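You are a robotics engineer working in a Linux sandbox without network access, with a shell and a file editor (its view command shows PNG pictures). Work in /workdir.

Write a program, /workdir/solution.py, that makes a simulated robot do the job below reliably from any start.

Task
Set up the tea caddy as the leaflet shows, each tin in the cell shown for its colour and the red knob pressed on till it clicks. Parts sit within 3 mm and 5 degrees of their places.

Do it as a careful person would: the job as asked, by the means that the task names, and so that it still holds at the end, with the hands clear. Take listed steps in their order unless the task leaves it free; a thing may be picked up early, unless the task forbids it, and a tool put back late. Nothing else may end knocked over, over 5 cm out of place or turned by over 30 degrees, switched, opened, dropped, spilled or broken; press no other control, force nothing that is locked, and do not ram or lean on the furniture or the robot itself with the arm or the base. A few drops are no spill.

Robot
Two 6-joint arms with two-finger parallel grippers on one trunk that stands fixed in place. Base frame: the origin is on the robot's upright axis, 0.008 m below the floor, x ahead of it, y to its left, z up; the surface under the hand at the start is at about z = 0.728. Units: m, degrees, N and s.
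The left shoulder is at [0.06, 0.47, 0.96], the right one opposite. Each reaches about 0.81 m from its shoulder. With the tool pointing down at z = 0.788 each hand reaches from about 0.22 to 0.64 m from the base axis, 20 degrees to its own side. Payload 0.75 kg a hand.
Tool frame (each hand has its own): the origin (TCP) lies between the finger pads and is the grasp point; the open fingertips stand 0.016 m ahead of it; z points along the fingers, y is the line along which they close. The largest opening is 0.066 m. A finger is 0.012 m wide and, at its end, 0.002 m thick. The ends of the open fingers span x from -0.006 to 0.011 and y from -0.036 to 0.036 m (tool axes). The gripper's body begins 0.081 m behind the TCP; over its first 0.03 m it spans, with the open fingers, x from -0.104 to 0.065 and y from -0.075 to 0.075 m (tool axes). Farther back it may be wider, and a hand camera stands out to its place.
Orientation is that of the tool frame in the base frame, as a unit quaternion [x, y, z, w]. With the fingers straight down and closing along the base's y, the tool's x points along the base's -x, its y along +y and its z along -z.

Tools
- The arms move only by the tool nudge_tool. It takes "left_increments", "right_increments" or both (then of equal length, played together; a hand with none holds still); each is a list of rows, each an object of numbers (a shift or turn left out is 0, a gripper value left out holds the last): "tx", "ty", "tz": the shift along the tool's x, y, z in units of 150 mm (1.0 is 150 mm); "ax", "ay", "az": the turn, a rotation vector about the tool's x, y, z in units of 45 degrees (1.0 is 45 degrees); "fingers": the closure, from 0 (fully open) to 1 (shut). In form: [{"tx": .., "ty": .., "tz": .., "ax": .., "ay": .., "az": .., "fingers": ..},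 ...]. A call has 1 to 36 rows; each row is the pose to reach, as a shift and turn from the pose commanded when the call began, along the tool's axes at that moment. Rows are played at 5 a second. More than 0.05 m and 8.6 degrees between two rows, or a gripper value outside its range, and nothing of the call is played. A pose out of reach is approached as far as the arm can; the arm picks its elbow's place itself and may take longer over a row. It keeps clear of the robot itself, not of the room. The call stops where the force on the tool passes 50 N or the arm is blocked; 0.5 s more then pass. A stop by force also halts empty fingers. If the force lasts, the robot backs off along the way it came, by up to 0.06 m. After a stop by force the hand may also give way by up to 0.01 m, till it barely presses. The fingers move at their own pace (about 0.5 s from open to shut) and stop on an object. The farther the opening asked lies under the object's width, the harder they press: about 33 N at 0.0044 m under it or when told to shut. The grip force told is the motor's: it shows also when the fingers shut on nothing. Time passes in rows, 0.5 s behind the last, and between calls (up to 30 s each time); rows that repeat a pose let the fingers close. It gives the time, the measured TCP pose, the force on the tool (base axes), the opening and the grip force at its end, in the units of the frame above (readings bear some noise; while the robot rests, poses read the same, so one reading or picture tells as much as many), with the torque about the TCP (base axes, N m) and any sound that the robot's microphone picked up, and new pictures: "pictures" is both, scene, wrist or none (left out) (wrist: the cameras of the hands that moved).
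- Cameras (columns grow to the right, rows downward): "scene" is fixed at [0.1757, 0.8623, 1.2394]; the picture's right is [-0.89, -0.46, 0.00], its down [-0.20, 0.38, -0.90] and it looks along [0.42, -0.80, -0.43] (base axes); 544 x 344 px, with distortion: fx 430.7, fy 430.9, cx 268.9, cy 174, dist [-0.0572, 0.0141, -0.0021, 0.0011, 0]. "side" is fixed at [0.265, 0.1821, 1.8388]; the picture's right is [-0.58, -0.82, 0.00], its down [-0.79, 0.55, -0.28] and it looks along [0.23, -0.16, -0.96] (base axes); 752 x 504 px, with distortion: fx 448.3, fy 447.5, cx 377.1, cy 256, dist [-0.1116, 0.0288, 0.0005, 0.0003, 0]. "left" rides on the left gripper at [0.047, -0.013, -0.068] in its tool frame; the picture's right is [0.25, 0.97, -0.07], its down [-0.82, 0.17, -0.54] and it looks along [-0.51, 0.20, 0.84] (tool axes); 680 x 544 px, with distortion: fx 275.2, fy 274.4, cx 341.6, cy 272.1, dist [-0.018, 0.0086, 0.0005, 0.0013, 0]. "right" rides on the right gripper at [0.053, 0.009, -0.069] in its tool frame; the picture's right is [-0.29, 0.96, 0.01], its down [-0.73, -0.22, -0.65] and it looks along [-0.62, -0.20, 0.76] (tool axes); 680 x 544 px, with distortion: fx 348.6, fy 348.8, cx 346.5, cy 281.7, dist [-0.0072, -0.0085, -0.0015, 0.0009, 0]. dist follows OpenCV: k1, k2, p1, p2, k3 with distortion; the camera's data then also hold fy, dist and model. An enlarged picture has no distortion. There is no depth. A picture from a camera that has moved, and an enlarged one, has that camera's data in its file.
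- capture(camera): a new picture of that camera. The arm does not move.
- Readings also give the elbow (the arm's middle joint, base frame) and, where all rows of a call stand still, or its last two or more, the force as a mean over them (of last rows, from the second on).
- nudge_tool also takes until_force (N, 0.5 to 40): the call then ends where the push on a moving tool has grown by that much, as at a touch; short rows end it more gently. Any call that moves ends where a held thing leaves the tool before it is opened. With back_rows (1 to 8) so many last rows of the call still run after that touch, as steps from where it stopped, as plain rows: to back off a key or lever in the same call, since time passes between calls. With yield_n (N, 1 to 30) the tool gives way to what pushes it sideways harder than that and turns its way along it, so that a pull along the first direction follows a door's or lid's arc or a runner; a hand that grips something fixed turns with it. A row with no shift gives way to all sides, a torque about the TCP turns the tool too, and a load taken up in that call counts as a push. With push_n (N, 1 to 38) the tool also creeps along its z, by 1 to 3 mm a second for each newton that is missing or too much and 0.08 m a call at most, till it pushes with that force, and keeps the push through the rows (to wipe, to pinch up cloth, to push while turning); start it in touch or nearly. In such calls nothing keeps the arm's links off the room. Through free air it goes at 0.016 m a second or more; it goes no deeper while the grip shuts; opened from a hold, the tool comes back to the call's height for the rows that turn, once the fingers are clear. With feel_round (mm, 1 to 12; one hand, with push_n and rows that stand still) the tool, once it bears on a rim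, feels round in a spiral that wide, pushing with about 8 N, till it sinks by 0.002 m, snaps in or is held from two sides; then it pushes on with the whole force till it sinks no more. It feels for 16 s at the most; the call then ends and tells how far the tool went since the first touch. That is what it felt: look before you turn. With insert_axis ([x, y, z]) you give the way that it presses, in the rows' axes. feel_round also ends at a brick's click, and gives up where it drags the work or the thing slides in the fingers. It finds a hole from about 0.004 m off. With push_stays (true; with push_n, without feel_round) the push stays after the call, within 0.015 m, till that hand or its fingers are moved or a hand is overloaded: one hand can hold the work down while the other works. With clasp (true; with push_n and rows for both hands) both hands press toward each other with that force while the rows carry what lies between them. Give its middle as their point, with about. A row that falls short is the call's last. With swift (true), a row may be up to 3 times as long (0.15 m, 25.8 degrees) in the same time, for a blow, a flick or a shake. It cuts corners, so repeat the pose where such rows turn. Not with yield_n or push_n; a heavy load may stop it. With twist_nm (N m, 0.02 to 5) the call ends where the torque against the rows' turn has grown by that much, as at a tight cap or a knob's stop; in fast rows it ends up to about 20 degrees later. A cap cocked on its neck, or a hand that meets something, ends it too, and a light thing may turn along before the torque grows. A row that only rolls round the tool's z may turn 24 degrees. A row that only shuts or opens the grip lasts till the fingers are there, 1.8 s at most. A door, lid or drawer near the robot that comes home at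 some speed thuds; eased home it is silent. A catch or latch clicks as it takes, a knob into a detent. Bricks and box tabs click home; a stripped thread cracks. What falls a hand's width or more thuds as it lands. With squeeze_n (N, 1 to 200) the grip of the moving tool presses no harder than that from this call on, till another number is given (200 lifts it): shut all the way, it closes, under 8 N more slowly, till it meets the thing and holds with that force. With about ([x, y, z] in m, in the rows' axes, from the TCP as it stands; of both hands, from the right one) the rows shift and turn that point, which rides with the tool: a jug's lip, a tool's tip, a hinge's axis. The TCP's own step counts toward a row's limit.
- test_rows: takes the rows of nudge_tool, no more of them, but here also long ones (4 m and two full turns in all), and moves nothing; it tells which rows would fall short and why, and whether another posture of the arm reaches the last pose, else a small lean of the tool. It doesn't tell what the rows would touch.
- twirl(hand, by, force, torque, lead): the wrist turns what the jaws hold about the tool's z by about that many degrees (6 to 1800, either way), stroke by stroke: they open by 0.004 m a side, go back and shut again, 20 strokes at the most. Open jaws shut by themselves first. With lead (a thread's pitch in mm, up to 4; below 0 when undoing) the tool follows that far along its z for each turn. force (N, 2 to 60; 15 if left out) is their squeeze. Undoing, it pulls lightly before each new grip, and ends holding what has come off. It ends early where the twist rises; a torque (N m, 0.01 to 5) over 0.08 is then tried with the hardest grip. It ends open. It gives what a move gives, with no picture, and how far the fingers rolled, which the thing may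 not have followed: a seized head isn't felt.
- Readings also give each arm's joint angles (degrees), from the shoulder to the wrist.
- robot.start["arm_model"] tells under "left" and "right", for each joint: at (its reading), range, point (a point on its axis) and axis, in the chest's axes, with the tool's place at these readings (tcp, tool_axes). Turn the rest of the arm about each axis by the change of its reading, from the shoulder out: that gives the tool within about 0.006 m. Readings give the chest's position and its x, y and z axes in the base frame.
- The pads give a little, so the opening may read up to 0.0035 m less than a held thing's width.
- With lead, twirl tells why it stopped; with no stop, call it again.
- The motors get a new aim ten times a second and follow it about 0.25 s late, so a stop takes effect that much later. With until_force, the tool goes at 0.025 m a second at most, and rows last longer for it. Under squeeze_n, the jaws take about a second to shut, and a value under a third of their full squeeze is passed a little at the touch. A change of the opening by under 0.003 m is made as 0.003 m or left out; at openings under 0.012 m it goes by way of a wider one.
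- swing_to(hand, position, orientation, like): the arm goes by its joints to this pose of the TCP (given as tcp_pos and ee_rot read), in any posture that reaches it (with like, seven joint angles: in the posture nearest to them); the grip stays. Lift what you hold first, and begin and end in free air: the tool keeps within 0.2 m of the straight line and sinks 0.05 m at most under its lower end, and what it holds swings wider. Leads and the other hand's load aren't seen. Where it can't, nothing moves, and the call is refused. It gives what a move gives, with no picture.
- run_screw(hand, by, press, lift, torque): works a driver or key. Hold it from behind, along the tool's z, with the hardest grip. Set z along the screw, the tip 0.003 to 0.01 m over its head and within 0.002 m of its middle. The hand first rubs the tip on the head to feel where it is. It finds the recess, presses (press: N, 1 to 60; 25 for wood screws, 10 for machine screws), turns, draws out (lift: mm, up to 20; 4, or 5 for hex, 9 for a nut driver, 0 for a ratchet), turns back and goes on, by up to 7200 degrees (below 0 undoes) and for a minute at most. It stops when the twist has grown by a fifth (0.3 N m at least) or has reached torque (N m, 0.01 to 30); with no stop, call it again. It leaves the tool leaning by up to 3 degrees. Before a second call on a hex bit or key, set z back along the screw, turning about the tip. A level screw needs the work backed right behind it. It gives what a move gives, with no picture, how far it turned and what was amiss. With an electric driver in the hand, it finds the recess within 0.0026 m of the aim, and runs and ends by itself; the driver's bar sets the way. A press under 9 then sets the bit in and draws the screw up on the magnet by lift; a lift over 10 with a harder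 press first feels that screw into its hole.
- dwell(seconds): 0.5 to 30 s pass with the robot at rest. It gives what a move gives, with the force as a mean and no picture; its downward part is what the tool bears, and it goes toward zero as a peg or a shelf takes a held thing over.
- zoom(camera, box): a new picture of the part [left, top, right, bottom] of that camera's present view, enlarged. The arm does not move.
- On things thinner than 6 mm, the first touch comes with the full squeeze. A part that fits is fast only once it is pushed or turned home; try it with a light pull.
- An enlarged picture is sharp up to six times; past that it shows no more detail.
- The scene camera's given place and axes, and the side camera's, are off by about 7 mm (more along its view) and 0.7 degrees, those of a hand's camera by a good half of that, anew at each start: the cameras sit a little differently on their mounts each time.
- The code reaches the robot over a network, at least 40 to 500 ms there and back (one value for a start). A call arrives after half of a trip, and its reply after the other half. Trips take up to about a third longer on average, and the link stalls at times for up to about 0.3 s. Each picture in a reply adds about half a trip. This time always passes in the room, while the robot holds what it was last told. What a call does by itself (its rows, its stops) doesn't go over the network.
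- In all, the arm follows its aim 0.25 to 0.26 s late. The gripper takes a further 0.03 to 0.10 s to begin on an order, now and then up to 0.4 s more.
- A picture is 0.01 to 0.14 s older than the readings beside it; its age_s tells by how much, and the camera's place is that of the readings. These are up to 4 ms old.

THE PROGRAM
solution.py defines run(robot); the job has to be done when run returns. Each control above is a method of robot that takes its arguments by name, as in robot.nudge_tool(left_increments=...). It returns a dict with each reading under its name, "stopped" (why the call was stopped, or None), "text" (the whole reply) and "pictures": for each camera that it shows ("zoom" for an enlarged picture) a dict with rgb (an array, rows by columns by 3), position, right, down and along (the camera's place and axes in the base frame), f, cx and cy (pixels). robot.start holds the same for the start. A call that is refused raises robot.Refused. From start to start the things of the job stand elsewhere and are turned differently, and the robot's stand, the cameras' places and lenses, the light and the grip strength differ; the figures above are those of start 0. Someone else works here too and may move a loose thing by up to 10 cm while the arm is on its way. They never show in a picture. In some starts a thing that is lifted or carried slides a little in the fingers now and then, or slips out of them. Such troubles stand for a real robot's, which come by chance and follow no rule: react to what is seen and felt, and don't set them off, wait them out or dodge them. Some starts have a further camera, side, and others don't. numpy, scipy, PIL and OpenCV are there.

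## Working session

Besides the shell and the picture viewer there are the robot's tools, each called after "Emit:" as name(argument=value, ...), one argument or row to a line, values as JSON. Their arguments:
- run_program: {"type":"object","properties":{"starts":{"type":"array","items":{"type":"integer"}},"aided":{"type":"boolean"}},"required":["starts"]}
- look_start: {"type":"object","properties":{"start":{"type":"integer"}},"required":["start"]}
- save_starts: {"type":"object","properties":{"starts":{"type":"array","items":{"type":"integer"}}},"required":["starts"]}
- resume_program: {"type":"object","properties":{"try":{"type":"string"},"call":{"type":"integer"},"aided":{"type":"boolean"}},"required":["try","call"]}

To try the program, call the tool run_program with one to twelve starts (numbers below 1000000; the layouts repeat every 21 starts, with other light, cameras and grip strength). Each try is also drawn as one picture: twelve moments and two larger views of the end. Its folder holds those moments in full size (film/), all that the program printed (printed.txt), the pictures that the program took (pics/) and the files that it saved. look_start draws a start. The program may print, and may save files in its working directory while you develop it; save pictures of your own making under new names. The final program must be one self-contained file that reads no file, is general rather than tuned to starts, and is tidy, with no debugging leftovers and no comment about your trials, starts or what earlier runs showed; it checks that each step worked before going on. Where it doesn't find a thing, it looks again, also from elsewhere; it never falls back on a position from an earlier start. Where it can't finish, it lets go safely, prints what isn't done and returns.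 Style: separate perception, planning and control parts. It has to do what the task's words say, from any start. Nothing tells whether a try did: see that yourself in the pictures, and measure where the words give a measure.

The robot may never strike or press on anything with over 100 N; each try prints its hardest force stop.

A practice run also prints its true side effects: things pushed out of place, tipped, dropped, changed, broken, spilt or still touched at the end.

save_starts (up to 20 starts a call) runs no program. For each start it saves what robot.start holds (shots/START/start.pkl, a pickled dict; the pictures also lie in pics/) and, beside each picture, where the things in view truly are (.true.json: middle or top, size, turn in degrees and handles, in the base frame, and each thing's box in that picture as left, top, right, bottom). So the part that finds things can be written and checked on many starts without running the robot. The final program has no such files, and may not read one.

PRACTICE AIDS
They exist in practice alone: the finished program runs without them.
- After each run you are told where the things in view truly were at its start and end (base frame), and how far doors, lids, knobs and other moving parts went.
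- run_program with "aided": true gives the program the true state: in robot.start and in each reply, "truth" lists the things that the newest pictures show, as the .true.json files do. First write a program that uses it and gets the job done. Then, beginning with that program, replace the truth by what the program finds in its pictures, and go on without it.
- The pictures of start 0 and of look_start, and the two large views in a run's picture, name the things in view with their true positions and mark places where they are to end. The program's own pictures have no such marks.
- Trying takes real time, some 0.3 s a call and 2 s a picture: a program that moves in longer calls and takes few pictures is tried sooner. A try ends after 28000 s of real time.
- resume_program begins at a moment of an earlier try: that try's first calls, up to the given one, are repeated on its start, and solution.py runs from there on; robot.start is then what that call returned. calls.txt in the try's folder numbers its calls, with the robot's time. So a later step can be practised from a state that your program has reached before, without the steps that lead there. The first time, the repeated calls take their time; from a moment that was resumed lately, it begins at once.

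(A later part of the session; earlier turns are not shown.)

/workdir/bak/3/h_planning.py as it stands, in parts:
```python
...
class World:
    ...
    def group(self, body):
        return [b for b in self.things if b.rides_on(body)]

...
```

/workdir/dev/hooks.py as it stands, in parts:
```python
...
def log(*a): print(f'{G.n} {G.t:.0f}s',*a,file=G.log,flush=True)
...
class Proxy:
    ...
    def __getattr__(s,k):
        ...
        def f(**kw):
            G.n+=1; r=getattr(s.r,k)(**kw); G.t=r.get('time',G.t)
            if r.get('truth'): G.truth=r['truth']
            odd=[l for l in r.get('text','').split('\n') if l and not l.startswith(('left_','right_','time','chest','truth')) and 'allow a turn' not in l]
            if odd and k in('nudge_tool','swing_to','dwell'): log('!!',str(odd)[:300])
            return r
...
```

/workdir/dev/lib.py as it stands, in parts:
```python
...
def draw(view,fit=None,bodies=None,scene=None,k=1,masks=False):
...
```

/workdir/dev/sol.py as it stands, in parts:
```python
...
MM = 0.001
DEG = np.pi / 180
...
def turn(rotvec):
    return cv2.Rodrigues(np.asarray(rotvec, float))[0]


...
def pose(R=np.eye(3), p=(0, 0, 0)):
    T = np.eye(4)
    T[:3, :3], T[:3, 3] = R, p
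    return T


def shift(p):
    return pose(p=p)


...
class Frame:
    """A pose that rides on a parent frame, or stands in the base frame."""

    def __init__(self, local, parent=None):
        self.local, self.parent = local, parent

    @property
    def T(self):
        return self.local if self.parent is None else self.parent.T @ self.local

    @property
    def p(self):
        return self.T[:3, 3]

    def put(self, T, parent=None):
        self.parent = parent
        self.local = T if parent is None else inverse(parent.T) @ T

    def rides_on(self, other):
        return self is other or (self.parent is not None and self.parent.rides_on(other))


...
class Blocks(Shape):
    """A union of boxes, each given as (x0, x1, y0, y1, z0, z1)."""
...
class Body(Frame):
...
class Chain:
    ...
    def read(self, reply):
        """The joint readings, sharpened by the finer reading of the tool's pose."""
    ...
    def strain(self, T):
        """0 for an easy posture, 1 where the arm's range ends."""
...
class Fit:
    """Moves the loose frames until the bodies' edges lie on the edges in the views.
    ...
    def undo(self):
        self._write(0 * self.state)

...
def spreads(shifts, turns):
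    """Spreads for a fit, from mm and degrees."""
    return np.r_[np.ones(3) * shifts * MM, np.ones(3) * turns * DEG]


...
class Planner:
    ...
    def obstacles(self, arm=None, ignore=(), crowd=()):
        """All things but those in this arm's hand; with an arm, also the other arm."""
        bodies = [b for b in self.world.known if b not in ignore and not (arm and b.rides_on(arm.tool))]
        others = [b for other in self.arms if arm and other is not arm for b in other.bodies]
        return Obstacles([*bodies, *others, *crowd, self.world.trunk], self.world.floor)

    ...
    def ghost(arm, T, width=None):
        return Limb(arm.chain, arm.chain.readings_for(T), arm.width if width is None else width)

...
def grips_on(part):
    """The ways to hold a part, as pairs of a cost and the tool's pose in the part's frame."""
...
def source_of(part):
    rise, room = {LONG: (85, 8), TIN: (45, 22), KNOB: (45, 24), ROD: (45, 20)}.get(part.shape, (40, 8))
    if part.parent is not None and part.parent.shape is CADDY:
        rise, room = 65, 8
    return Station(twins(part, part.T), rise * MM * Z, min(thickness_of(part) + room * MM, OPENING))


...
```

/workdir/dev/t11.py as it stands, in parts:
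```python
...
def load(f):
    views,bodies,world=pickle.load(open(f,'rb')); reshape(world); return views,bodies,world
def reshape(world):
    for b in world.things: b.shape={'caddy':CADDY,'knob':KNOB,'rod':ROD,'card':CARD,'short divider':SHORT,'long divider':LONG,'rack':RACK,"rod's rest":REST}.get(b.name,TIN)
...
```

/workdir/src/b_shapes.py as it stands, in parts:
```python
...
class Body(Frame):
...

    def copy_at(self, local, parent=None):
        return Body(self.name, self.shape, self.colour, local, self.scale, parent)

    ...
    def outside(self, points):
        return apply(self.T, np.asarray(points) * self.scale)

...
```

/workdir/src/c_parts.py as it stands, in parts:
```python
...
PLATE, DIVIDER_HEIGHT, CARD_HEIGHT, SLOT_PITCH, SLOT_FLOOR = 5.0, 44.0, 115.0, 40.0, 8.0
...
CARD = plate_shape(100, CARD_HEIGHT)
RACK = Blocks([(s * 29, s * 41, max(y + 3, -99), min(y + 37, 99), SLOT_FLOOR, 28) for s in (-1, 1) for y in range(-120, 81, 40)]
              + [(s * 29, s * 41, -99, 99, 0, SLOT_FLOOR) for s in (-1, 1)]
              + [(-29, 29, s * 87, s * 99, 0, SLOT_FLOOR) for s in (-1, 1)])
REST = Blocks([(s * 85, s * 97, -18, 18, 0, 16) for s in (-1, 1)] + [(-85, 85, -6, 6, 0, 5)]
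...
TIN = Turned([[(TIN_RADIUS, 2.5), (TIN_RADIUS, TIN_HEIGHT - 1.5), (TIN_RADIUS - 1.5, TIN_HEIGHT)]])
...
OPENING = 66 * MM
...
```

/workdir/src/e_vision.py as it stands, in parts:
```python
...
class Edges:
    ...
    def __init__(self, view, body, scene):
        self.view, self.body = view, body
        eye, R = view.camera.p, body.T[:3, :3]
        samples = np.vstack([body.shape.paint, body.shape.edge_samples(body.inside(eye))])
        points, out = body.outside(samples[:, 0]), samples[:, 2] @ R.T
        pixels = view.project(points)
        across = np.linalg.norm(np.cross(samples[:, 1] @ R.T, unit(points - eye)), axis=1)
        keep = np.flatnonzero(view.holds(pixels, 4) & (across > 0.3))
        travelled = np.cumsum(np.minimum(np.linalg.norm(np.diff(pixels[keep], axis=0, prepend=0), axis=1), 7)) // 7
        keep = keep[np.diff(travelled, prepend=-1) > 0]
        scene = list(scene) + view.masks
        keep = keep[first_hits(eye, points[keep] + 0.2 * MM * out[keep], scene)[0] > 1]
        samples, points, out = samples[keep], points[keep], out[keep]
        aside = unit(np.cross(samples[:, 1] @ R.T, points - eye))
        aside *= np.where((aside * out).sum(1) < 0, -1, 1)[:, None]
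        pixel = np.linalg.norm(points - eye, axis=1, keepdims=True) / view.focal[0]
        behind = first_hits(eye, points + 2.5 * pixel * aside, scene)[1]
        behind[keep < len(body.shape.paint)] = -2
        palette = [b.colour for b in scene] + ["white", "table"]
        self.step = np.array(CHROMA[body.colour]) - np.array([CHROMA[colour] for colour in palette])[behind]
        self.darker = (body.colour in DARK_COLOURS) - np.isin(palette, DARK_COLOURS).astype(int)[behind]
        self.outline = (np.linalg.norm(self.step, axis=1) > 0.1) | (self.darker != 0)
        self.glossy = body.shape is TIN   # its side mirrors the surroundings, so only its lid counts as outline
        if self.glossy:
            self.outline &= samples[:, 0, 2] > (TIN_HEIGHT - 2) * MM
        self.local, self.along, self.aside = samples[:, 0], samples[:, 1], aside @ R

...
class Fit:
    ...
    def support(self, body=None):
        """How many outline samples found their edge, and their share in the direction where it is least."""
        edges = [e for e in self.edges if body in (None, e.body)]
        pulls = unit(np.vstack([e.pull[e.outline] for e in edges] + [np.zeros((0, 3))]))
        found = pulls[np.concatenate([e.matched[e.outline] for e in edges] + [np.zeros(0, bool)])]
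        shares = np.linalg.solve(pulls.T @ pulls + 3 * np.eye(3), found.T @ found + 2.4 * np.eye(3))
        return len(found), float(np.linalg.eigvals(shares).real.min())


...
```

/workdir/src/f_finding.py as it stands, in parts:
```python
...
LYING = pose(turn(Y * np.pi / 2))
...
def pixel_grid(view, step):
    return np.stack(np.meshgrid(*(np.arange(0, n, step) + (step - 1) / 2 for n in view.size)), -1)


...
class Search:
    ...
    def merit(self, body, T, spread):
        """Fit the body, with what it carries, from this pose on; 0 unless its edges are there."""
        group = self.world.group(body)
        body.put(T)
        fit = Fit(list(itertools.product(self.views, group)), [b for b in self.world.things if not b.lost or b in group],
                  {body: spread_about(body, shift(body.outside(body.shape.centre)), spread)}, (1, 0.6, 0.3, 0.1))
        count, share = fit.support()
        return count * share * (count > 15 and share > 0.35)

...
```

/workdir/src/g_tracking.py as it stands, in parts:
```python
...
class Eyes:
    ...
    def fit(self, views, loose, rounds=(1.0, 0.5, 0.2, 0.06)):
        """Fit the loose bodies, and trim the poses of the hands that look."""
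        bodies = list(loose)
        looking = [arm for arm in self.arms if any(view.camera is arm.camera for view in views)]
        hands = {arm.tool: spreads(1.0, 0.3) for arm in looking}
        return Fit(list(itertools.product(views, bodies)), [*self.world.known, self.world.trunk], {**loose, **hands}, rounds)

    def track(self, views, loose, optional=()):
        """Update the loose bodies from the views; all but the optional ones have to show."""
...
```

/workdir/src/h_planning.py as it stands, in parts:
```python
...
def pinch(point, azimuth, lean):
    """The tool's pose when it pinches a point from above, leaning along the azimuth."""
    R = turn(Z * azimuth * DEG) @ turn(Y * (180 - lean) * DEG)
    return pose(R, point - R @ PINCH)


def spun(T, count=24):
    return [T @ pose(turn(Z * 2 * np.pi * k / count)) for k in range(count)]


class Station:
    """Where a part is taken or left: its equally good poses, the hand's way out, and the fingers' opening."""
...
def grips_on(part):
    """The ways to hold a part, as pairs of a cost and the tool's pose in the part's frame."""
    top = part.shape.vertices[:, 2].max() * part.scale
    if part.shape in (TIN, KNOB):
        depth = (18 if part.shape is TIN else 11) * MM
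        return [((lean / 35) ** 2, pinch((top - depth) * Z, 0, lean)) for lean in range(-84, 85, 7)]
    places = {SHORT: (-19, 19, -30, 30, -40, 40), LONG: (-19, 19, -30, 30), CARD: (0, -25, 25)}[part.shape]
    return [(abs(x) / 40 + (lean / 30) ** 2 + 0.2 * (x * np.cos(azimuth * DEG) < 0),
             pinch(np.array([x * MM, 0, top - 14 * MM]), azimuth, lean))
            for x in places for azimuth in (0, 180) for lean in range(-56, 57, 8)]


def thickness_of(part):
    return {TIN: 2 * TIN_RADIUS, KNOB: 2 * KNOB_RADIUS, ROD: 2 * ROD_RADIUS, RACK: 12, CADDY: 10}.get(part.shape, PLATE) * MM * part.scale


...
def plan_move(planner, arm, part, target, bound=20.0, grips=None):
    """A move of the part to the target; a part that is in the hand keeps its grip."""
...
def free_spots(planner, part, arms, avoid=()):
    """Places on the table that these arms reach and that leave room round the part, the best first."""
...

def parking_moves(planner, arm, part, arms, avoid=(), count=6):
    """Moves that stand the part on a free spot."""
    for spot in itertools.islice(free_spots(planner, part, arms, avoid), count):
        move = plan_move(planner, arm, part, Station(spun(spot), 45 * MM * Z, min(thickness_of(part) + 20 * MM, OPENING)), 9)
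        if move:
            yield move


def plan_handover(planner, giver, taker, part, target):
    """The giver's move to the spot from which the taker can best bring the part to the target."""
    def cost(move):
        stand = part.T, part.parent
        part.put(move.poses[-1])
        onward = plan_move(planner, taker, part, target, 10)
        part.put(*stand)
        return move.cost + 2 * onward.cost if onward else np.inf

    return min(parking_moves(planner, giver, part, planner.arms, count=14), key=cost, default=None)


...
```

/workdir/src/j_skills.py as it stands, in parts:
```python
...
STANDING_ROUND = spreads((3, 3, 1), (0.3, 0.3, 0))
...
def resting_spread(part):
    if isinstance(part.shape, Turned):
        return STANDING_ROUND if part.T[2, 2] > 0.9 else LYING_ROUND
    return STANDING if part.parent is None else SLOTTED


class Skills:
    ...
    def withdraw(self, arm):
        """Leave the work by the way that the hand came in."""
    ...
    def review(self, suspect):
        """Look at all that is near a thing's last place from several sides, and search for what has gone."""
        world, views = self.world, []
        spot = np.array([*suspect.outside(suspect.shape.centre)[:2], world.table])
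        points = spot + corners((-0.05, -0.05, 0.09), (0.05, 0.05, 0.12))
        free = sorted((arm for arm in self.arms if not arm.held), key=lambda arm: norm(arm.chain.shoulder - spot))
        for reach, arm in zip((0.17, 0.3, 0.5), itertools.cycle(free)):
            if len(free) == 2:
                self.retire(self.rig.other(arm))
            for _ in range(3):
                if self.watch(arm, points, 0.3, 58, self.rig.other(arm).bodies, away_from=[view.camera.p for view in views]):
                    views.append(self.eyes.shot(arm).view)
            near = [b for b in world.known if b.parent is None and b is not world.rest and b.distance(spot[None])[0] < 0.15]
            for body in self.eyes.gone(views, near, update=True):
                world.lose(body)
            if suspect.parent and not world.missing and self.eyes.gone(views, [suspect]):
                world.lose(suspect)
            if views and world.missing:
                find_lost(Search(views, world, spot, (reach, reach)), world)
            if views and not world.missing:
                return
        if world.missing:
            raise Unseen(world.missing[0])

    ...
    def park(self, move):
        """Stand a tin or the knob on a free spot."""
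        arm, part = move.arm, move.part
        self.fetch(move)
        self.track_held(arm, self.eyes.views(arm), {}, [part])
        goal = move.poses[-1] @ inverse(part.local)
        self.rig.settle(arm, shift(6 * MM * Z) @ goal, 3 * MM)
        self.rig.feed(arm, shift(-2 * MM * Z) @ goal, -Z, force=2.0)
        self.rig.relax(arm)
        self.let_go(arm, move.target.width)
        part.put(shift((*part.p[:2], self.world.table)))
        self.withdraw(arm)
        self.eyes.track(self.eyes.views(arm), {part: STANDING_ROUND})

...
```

View /workdir/runs/027_start13/film.png

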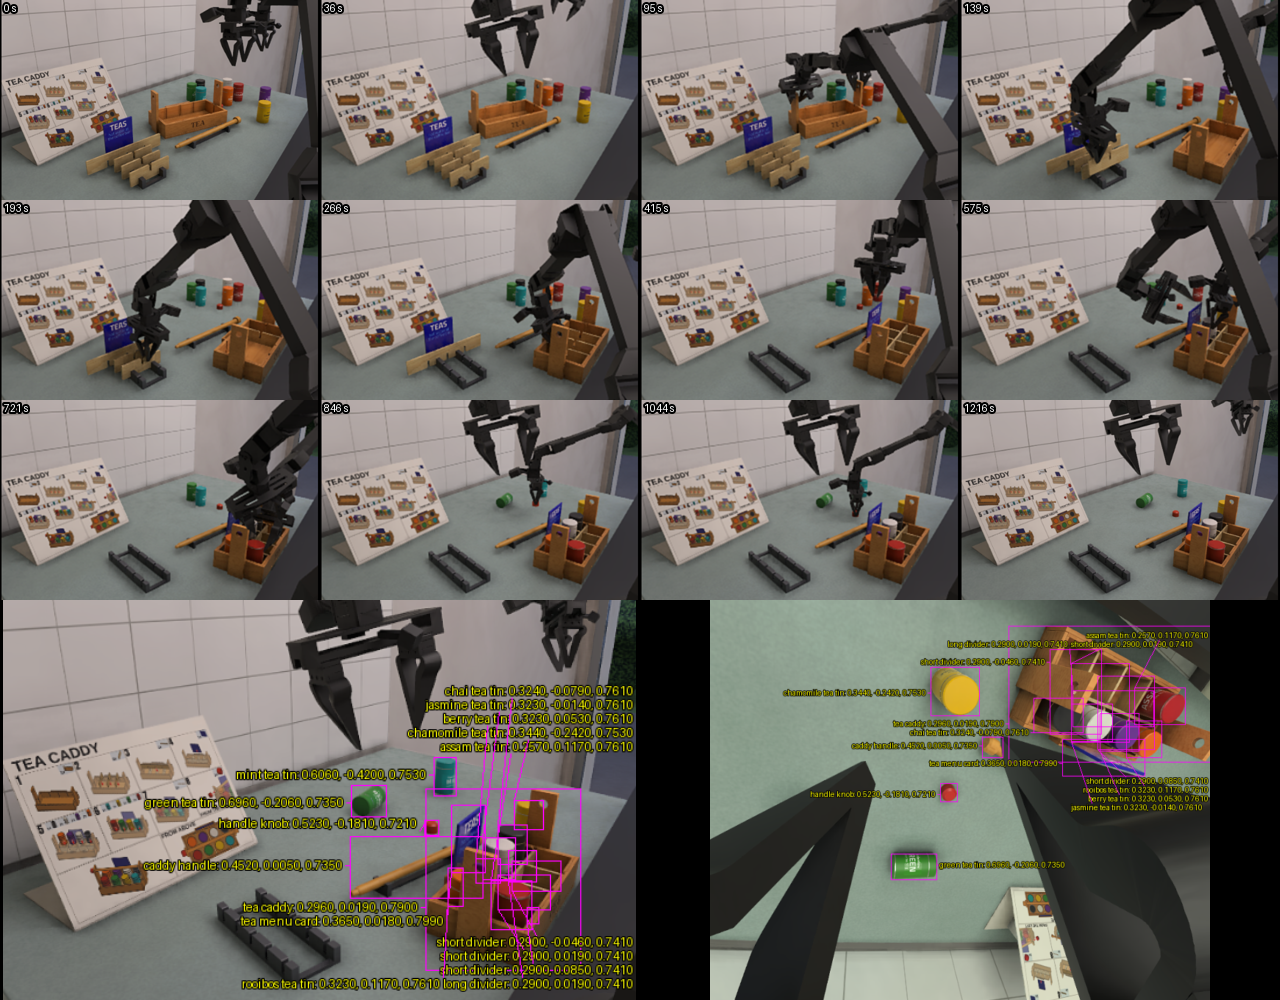

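```bash
cd /workdir && grep -n -E "SLIDE|rack|PRINT" runs/027_start1/log.txt | cut -c1-200 | head -24; ls runs/027_start1 | grep -E "dump|gone"; cat mont.py; sed -n '/def draw/,$p' dev/lib.py
```

```text
20:34 52s   found rack [599.5 385.6 721.5] [0.1 -0.1 -116.8]
46:44 79s   fit track_held | red tin 54 0.82 [0.4 -0.5 -0.2 -0.4 -0.0 -0.0] | hand  [0.0 0.0 0.0 0.0 0.0 0.0]
115:95 159s   fit track_held | caddy 310 0.76 [0.0 0.8 0.0 -0.0 -0.0 0.1] | short divider 183 0.84 [0.3 0.1 0.4 0.2 -0.2 -0.0] | hand  [-0.1 0.6 0.2 -0.2 0.1 0.0] | hand  [-0.6 -0.2 0.3 0.4 -0.5 -0.6]
118:99 161s   fit track_held | caddy 296 0.72 [0.1 0.0 0.0 -0.0 0.0 0.0] | short divider 189 0.89 [0.0 0.1 -0.1 0.2 -0.0 0.0] | hand  [0.1 -0.1 0.3 -0.0 0.1 -0.1] | hand  [0.2 -0.3 0.3 0.1 0.2 0.2]
129:110 172s   fit track_held | caddy 252 0.76 [-0.3 0.0 -0.0 -0.0 0.0 -0.0] | short divider 58 0.66 [-0.2 -0.2 0.2 -0.3 0.0 -0.0] | hand  [0.1 0.3 0.0 -0.1 -0.0 0.0] | hand  [-0.2 0.0 0.0 0.0 -0.0 0.
152:130 210s   fit track_held | caddy 336 0.91 [0.1 -0.2 -0.0 0.0 0.0 -0.0] | short divider 217 0.90 [0.4 -0.1 0.5 -0.2 -0.2 -0.1] | hand  [-0.5 -0.6 0.5 0.1 -0.1 -0.0] | hand  [-1.0 0.0 -0.7 -0.4 -0.
155:134 212s   fit track_held | caddy 307 0.90 [-0.0 -0.5 -0.0 -0.0 0.0 -0.0] | short divider 211 0.84 [0.0 0.0 -0.0 -0.0 0.1 -0.0] | hand  [0.2 -0.2 0.0 0.0 0.0 -0.0] | hand  [-0.3 -0.5 -0.2 0.2 -0.0
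172:151 228s   fit track_held | caddy 266 0.87 [0.3 -0.0 -0.0 0.0 0.0 0.1] | short divider 80 0.76 [-0.1 0.1 -0.3 0.2 -0.0 0.0] | hand  [0.0 -0.0 0.0 0.1 -0.0 0.0] | hand  [-0.1 -0.1 0.0 -0.0 -0.0 -0.
196:172 260s   fit track_held | caddy 360 0.94 [-0.8 -0.6 -0.1 0.0 -0.0 0.1] | short divider 236 0.86 [0.1 -0.1 1.1 -0.0 -0.5 0.1] | hand  [0.3 -0.8 0.8 0.1 -0.1 -0.1] | hand  [-1.7 0.3 -1.3 -0.4 0.1 
199:176 262s   fit track_held | caddy 325 0.91 [0.1 -0.2 -0.0 0.0 0.0 -0.0] | short divider 174 0.88 [-0.6 -0.0 -1.3 0.3 1.0 -0.1] | hand  [0.4 -0.2 -0.1 -0.0 -0.0 -0.0] | hand  [-0.6 0.1 -0.2 0.0 0.2
212:189 274s   fit track_held | caddy 229 0.87 [0.3 0.6 0.0 -0.0 -0.0 -0.1] | short divider 130 0.87 [0.2 0.0 0.2 0.0 -0.3 -0.1] | hand  [-0.3 0.0 0.1 -0.0 -0.2 0.0] | hand  [0.2 0.1 -0.3 -0.0 0.0 -0.
244:217 314s   fit track_held | caddy 314 0.94 [0.6 0.8 -0.0 0.0 -0.0 -0.1] | long divider 232 0.95 [0.3 0.0 -0.4 0.3 -0.0 -0.1] | hand  [-0.8 -1.1 0.4 -0.1 -0.2 -0.0] | hand  [-1.3 1.5 -0.6 -0.5 0.3 
251:225 324s   fit track_held | caddy 213 0.95 [-0.5 -0.0 -0.0 0.0 0.0 -0.1] | long divider 307 0.87 [-0.0 -0.1 1.2 -0.5 0.0 0.1] | hand  [-0.4 0.2 0.2 -0.3 0.1 0.0] | hand  [-0.1 0.4 -0.5 0.1 0.2 -0.
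266:240 338s   fit track_held | caddy 259 0.83 [1.2 0.8 -0.0 0.0 0.0 0.1] | long divider 96 0.80 [-0.1 -0.2 -0.3 -0.2 0.0 -0.0] | hand  [-0.0 0.0 -0.1 0.3 -0.0 -0.1] | hand  [0.3 0.3 -0.0 0.0 0.1 0.0]
275:247 344s SLIDE left rack
278:250 353s   fit reach_for | rack 92 0.23 [0.5 -4.1 -0.3 -0.1 0.2 -0.3] | hand  [-0.5 0.1 -0.2 0.2 -0.1 -0.0]
279:250 353s   fit reach_for | rack 108 0.34 [-1.2 -4.3 -1.8 -0.4 -0.2 0.1] | hand  [-0.1 -0.0 -0.2 -0.0 -0.1 0.0]
280:250 353s PRINT 250 Trouble: the rack isn't where it was expected. track<reach_for<pick<slide<slot_in
282:250 353s REVIEW rack
292:257 367s SLIDE left rack
294:259 371s   fit reach_for | rack 89 0.20 [0.2 -1.4 0.4 -0.1 0.2 0.1] | hand  [-0.1 0.0 0.4 0.2 -0.1 -0.0]
295:259 371s   fit reach_for | rack 107 0.33 [-1.2 -2.2 -0.1 -0.6 -0.3 0.6] | hand  [-0.0 -0.0 -0.0 -0.0 -0.1 0.0]
296:259 371s PRINT 259 Trouble: the rack isn't where it was expected. track<reach_for<pick<slide<slot_in
299:260 372s REVIEW rack
dump_0250.pkl
dump_0259.pkl
dump_0269.pkl
dump_0278.pkl
dump_0287.pkl
dump_0296.pkl
gone_0257.jpg
gone_0257.pkl
gone_0267.jpg
gone_0267.pkl
gone_0276.jpg
gone_0276.pkl
gone_0285.jpg
gone_0285.pkl
gone_0294.jpg
gone_0294.pkl
import sys, cv2, numpy as np
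def mont(ims, cols, out, w=None):
    ims=[cv2.imread(i) if isinstance(i,str) else i for i in ims]
    if w: ims=[cv2.resize(i,(w,int(i.shape[0]*w/i.shape[1])),interpolation=cv2.INTER_AREA if w<i.shape[1] else cv2.INTER_CUBIC) for i in ims]
    H=max(i.shape[0] for i in ims); W=max(i.shape[1] for i in ims)
    rows=(len(ims)+cols-1)//cols
    M=np.zeros((rows*H,cols*W,3),np.uint8)
    for k,i in enumerate(ims):
        M[k//cols*H:k//cols*H+i.shape[0],k%cols*W:k%cols*W+i.shape[1]]=i
    cv2.imwrite(out,M)
if __name__=='__main__':
    mont(sys.argv[4:],int(sys.argv[2]),sys.argv[1],int(sys.argv[3]) or None)
def draw(view,fit=None,bodies=None,scene=None,k=1,masks=False):
    im=cv2.resize(view.rgb[...,::-1],None,fx=k,fy=k,interpolation=cv2.INTER_CUBIC).copy()
    es=[e for e in fit.edges if e.view is view] if fit else [Edges(view,b,scene or bodies) for b in bodies]
    for e in es:
        if not len(e): continue
        e.place()
        for i,p in enumerate(e.pixels):
            m=getattr(e,'matched',None)
            c=(255,0,255) if m is None else ((0,255,0) if e.outline[i] else (255,255,0)) if m[i] else ((0,0,255) if e.outline[i] else (255,0,0))
            a,b=((p+.5+s*1.5*e.tangent[i])*k-.5 for s in (-1,1))
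            cv2.line(im,tuple((a*16).astype(int)),tuple((b*16).astype(int)),c,1,cv2.LINE_AA,4)
    if masks:
        for b in view.masks:
            for s in b.shape.solids:
                P=b.outside(s)
                for i,j in {tuple(sorted((t[a],t[a-1]))) for t in ConvexHull(s).simplices for a in range(3)}:
                    L=P[i]+np.linspace(0,1,30)[:,None]*(P[j]-P[i]); px=view.project(L); px=px[view.holds(px,-50)]
                    if len(px)>1: cv2.polylines(im,[(px*k).astype(np.int32)],False,(0,200,255),1)
    return im
```

```bash
cd /workdir && python3 mont.py v/a.jpg 2 0 runs/027_start1/fit_0250.jpg runs/027_start1/fit_0259.jpg
```

```text
(no output)
```

View /workdir/v/a.jpg

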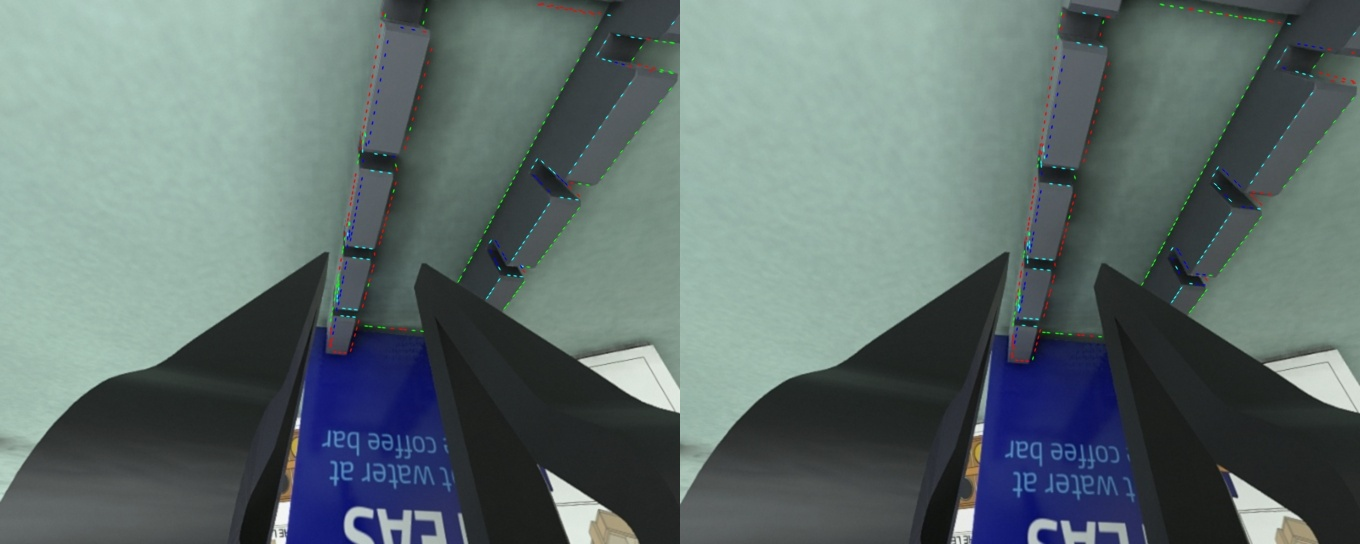

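```bash
cd /workdir/dev && cat > t20.py <<'E'
import pickle,sys,glob
from hooks import *
def measure(views,w):
    rack=w.rack
    P=[]
    for s in(-1,1):
        for y in range(-120,81,40):
            P.append(Body('b',Blocks([(s*29,s*41,max(y+3,-99),min(y+37,99),0,28)]),'grey',pose(),rack.scale,rack))
    scene=[b for b in w.known if b is not rack]+P
    fit=Fit(list(itertools.product(views,P)),scene,{p:spreads((2,2,1),0) for p in P},(1,.7,.4,.2,.1))
    print('scale %.3f'%w.scale)
    D=np.array([p.local[:3,3]/MM for p in P]).reshape(2,6,3)
    print('dx L',D[0,:,0],'R',D[1,:,0]);print('dy L',D[0,:,1],'R',D[1,:,1]);print('dz L',D[0,:,2],'R',D[1,:,2])
for f in sys.argv[1:]:
    views,b,w=pickle.load(open(f,'rb')); measure(views,w)
E
python3 t20.py ../runs/027_start1/gone_0257.pkl ../runs/027_start1/gone_0276.pkl ../runs/027_start1/dump_0259.pkl
```

```text
scale 1.059
dx L [-0.1 -0.3 -0.4 -0.5 -0.5  0. ] R [ 0.7  0.3  0.1 -0.1 -0.3 -0. ]
dy L [-1.6 -0.7 -0.4 -0.3 -0.1  0. ] R [-1.4 -0.6  0.3 -0.2  0.1 -0. ]
dz L [-0.2 -0.4 -0.5 -0.6 -0.5  0. ] R [-0.  -0.5 -0.7 -0.7 -0.6  0. ]
scale 1.059
dx L [-0.1 -0.2 -0.4 -0.5 -0.5  0. ] R [ 0.7  0.3  0.2  0.  -0.1  0. ]
dy L [-1.5 -1.1 -0.8 -0.6 -0.3  0. ] R [-1.7 -1.1 -0.2 -0.3  0.1  0. ]
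dz L [-0.1 -0.3 -0.4 -0.5 -0.4  0. ] R [ 0.  -0.3 -0.4 -0.5 -0.5 -0. ]
scale 1.059
dx L [-0.1  0.1  0.4  0.4  0.   0. ] R [-1.5 -2.1 -0.7 -0.6 -0.6 -0.6]
dy L [1.8 0.9 1.4 1.7 0.  0. ] R [ 0.  -0.  -0.1  0.2  0.4 -0. ]
dz L [-0.1  0.1  0.3  0.2  0.   0. ] R [ 0.1 -0.2  0.2  0.3  0.2  0. ]
```

```bash
cd /workdir/dev && cat > t20.py <<'E'
import pickle,sys,glob
from hooks import *
def shape(a=29,b=41,top=28,end=99,slot=3,bar=87,fl=8):
    return Blocks([(s * a, s * b, max(y + slot, -end), min(y + 40-slot, end), fl, top) for s in (-1, 1) for y in range(-120, 81, 40)]
              + [(s * a, s * b, -end, end, 0, fl) for s in (-1, 1)]
              + [(-a, a, s * bar, s * end, 0, fl) for s in (-1, 1)])
D=[pickle.load(open(f,'rb')) for f in sys.argv[1:]]
def score(**k):
    S=shape(**k); r=[]
    for views,b,w in D:
        w.rack.shape=S
        fit=Fit(list(itertools.product(views,[w.rack])),w.known,{w.rack:spreads(3,1)},(1,.5,.2,.1))
        m=np.concatenate([e.matched*np.exp(-e.gap**2/2) for e in fit.edges]); r.append(m.mean()); fit.undo()
    return np.mean(r)
p=dict(a=30,b=40,top=28,end=99,slot=3,bar=87,fl=8)
for st in (1,1,.5):
  for k in p:
    o=[(score(**{**p,k:p[k]+d}),p[k]+d) for d in(0,-st,st)]; p[k]=max(o)[1]
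  print(p,max(o)[0])
E
python3 t20.py ../runs/027_start1/gone_0257.pkl ../runs/027_start1/dump_0250.pkl ../runs/027_start1/dump_0259.pkl
```

```text
{'a': 29, 'b': 41, 'top': 28, 'end': 100, 'slot': 3, 'bar': 88, 'fl': 9} 0.5217503222118749
{'a': 29, 'b': 42, 'top': 27, 'end': 100, 'slot': 3, 'bar': 88, 'fl': 10} 0.535974836011539
{'a': 29, 'b': 42, 'top': 27, 'end': 100.5, 'slot': 3, 'bar': 88, 'fl': 10} 0.5397049041725875
```

```bash
cd /workdir/dev && cat > t21.py <<'E'
import pickle,sys
from hooks import *
views,b,w=pickle.load(open(sys.argv[1],'rb'))
im=draw(views[0],bodies=[w.rack],scene=w.known,k=3)
raw=cv2.resize(views[0].rgb[...,::-1],None,fx=3,fy=3,interpolation=cv2.INTER_CUBIC)
cv2.imwrite('/workdir/v/a.jpg',np.hstack([raw[:800,950:1400],im[:800,950:2040]]))
E
python3 t21.py ../runs/027_start1/dump_0259.pkl
```

```text
(no output)
```

View /workdir/v/a.jpg

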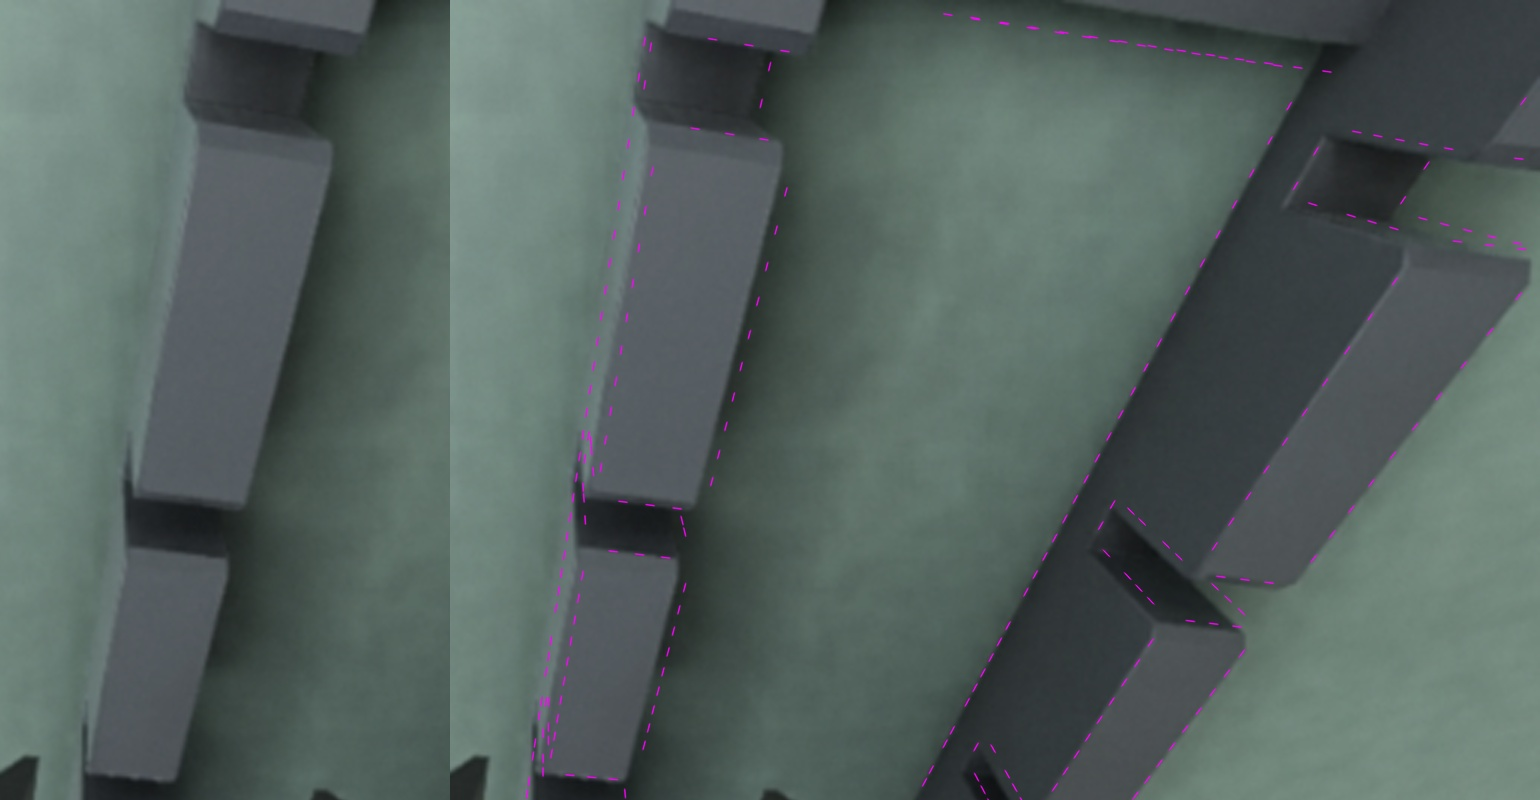

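```bash
cd /workdir
cat > /tmp/e.py <<'E'
from dev.ed import *
sub('src/f_finding.py','np.arange(0, n, step) + (step - 1) / 2','np.arange(n // step) * step + (step - 1) / 2')
sub('src/e_vision.py','''        self.glossy = body.shape is TIN   # its side mirrors the surroundings, so only its lid counts as outline
        if self.glossy:
''','''        self.glossy = body.shape in (TIN, RACK)
        if body.shape is TIN and R[2, 2] > 0.7:   # its side mirrors the table, so only its lid counts as outline
''')
sub('src/e_vision.py','if body in (None, e.body)]','if body is None or e.body.rides_on(body)]')
sub('src/g_tracking.py','''        bodies = list(loose)
''','''        bodies = self.world.group(self.world.rack) if self.world.rack in loose else list(loose)
''')
sub('src/c_parts.py','(s * 29, s * 41, max(y + 3, -99), min(y + 37, 99), SLOT_FLOOR, 28)','(s * 29, s * 41.5, max(y + 3, -100), min(y + 37, 100), SLOT_FLOOR, 27.3)')
sub('src/c_parts.py','(s * 29, s * 41, -99, 99, 0','(s * 29, s * 41.5, -100, 100, 0')
sub('src/c_parts.py','(-29, 29, s * 87, s * 99,','(-29, 29, s * 88.5, s * 100,')
sub('src/h_planning.py','''        return [((lean / 35) ** 2, pinch((top - depth) * Z, 0, lean)) for lean in range(-84, 85, 7)]
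''','''        if part.upright:
            return [((lean / 35) ** 2, pinch((top - depth) * Z, 0, lean)) for lean in range(-84, 85, 7)]
        return [(abs(lean) / 90, pinch(np.interp(abs(lean), (70, 110), (top - depth, depth)) * Z, 0, lean))
                for lean in range(-175, 180, 10)]
''')
sub('src/b_shapes.py','''    def copy_at(self''','''    @property
    def upright(self):
        return self.T[2, 2] > 0.9

    @property
    def middle(self):
        return self.outside(self.shape.centre)

    def copy_at(self''')
cut('src/h_planning.py','def parking_moves','def plan_handover','''def parking_moves(planner, arm, part, arms, avoid=(), count=6):
    """Moves that stand the part on a free spot; failing that, a fallen part is laid there with its top toward the arm."""
    width = min(thickness_of(part) + 20 * MM, OPENING)
    laid = shift(thickness_of(part) / 2 * Z) @ LYING @ shift(-part.shape.centre * part.scale)
    for turns in [()] if part.upright else [(), (-30, 0, 30), (-90, -60, 60, 90), (-150, -120, 120, 150, 180)]:
        for spot in itertools.islice(free_spots(planner, part, arms, avoid), count):
            toward = np.arctan2(*(arm.chain.shoulder - spot[:3, 3])[1::-1])
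            poses = [T for yaw in turns for T in spun(spot @ pose(turn(Z * (toward + yaw * DEG))) @ laid)]
            move = plan_move(planner, arm, part, Station(poses or spun(spot), 45 * MM * Z, width), 9 if part.upright else 12)
            if move:
                yield move


''')
sub('src/j_skills.py','''        part.put(shift((*part.p[:2], self.world.table)))
        self.withdraw(arm)
        self.eyes.track(self.eyes.views(arm), {part: STANDING_ROUND})''','''        part.put(shift((part.p - move.poses[-1][:3, 3]) * (1, 1, 0)) @ move.poses[-1])
        self.withdraw(arm)
        self.eyes.track(self.eyes.views(arm), {part: resting_spread(part)})''')
sub('src/j_skills.py','if part.T[2, 2] > 0.9 else','if part.upright else')
sub('src/j_skills.py','"""Stand a tin or the knob on a free spot."""','"""Put a tin or the knob on a free spot."""')
for f in 'f_finding g_tracking j_skills e_vision'.split():
    s=open(f'src/{f}.py').read(); s=s.replace('body.outside(body.shape.centre)','body.middle').replace('suspect.outside(suspect.shape.centre)','suspect.middle'); open(f'src/{f}.py','w').write(s)
sub('dev/hooks.py',"log('!!',str(odd)[:300])","log('!!',str(odd)[:300],r.get('left_tcp_pos'),r.get('right_tcp_pos'))")
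E
PYTHONPATH=. python3 /tmp/e.py && python3 build.py && cd dev && cat > t22.py <<'E'
from hooks import *
job,_,_=pickle.load(open('../runs/027_start13/ck_728.8_480.pkl','rb'))
w2=pickle.load(open('../runs/027_start13/world.pkl','rb'))
g=job.world.tins['green']; g.put(w2.tins['green'].T); print(g.middle/MM,g.T[:3,2])
for dx in (0,.02,.04):
  g.put(shift([dx,0,0])@w2.tins['green'].T)
  t=time.time(); m=next(parking_moves(job.planner,job.right,g,[job.right]),None); print(time.time()-t)
  if m: print(m.cost,(m.poses[0]@m.grip)[:3,2],(m.poses[1]@m.grip)[:3,2],m.poses[1][:3,2])
E
python3 t22.py
```

```text
2414 lines
[ 692.6 -202.4  732.5] [-0.1  1.  -0. ]
0.7673273086547852
0.5106339454650879
0.40453624725341797
```

```bash
cd /workdir/dev && cat >> t22.py <<'E'
g.put(w2.tins['green'].T); arm=job.right; ob=job.planner.obstacles(None,[g]); st=source_of(g)
for lean,(c,grip) in zip(range(-175,180,10),grips_on(g)):
    o=[]
    for T in st.poses:
        s=max(arm.chain.strain(T@grip),arm.chain.strain(shift(st.way_out)@T@grip))
        if s<=1.0: o.append((round(ob.gap(job.planner.ghost(arm,T@grip,st.width).outer,.01)/MM,1),round(s,2),int(np.arcsin(abs((T@grip)[2,1]))/DEG)))
    if o: print(lean,sorted(o)[::-1][:2])
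print([(b.name,b.p/MM) for b in job.world.small],job.world.table)
E
python3 t22.py | sed 's/np.float64//g'
```

```text
[ 692.6 -202.4  732.5] [-0.1  1.  -0. ]
0.7559740543365479
0.5060675144195557
0.41201090812683105
-125 [(-7.9, (0.8), 44), (-17.1, (0.85), 59)]
-115 [(-9.4, (0.85), 29), (-11.6, (0.73), 44)]
-105 [(-12.0, (0.76), 29)]
-95 [(-9.1, (0.92), 29), (-11.6, (0.9), 59)]
-85 [(-4.0, (0.76), 44), (-9.0, (0.78), 59)]
85 [(-15.1, (0.82), 44), (-16.8, (0.83), 59)]
95 [(-16.0, (0.96), 29), (-22.4, (0.89), 59)]
105 [(-12.0, (0.75), 29)]
115 [(-9.4, (0.82), 29), (-11.3, (0.55), 59)]
125 [(-8.0, (0.73), 44), (-13.5, (0.79), 59)]
[('yellow tin', array([ 339.1, -241.1,  710.7])), ('green tin', array([ 697. , -246.1,  732.6])), ('teal tin', array([ 632.2, -249.2,  709.7])), ('knob', array([ 539.3, -262. ,  708.5]))] 0.7099750710839937
```

```bash
cd /workdir/dev && sed -i "s/^g=job.world.tins/job.world.knob.put(w2.knob.T); job.world.tins['teal'].put(w2.tins['teal'].T)\ng=job.world.tins/" t22.py && python3 t22.py | sed 's/np.float64//g' | head -22
```

```text
[ 692.6 -202.4  732.5] [-0.1  1.  -0. ]
0.3552734851837158
3.318177707681961 [ 0.5  0.1 -0.9] [ 0.1 -0.2 -1. ] [-0.7 -0.8  0. ]
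0.5155184268951416
0.4126112461090088
-125 [(-5.5, (0.8), 44), (-13.6, (0.85), 59)]
-115 [(1.5, (0.85), 29), (-5.0, (0.73), 44)]
-105 [(2.1, (0.76), 29)]
-95 [(2.8, (0.92), 29), (-9.0, (0.9), 59)]
-85 [(-4.0, (0.76), 44), (-9.0, (0.78), 59)]
85 [(-4.0, (0.82), 44), (-9.0, (0.83), 59)]
95 [(2.8, (0.96), 29), (-9.0, (0.89), 59)]
105 [(2.1, (0.75), 29)]
115 [(1.5, (0.82), 29), (-5.0, (0.78), 44)]
125 [(-5.5, (0.73), 44), (-13.5, (0.79), 59)]
[('yellow tin', array([ 339.1, -241.1,  710.7])), ('green tin', array([ 697. , -246.1,  732.6])), ('teal tin', array([ 601.8, -418.8,  710.2])), ('knob', array([ 518.5, -181. ,  709.4]))] 0.7099750710839937
```

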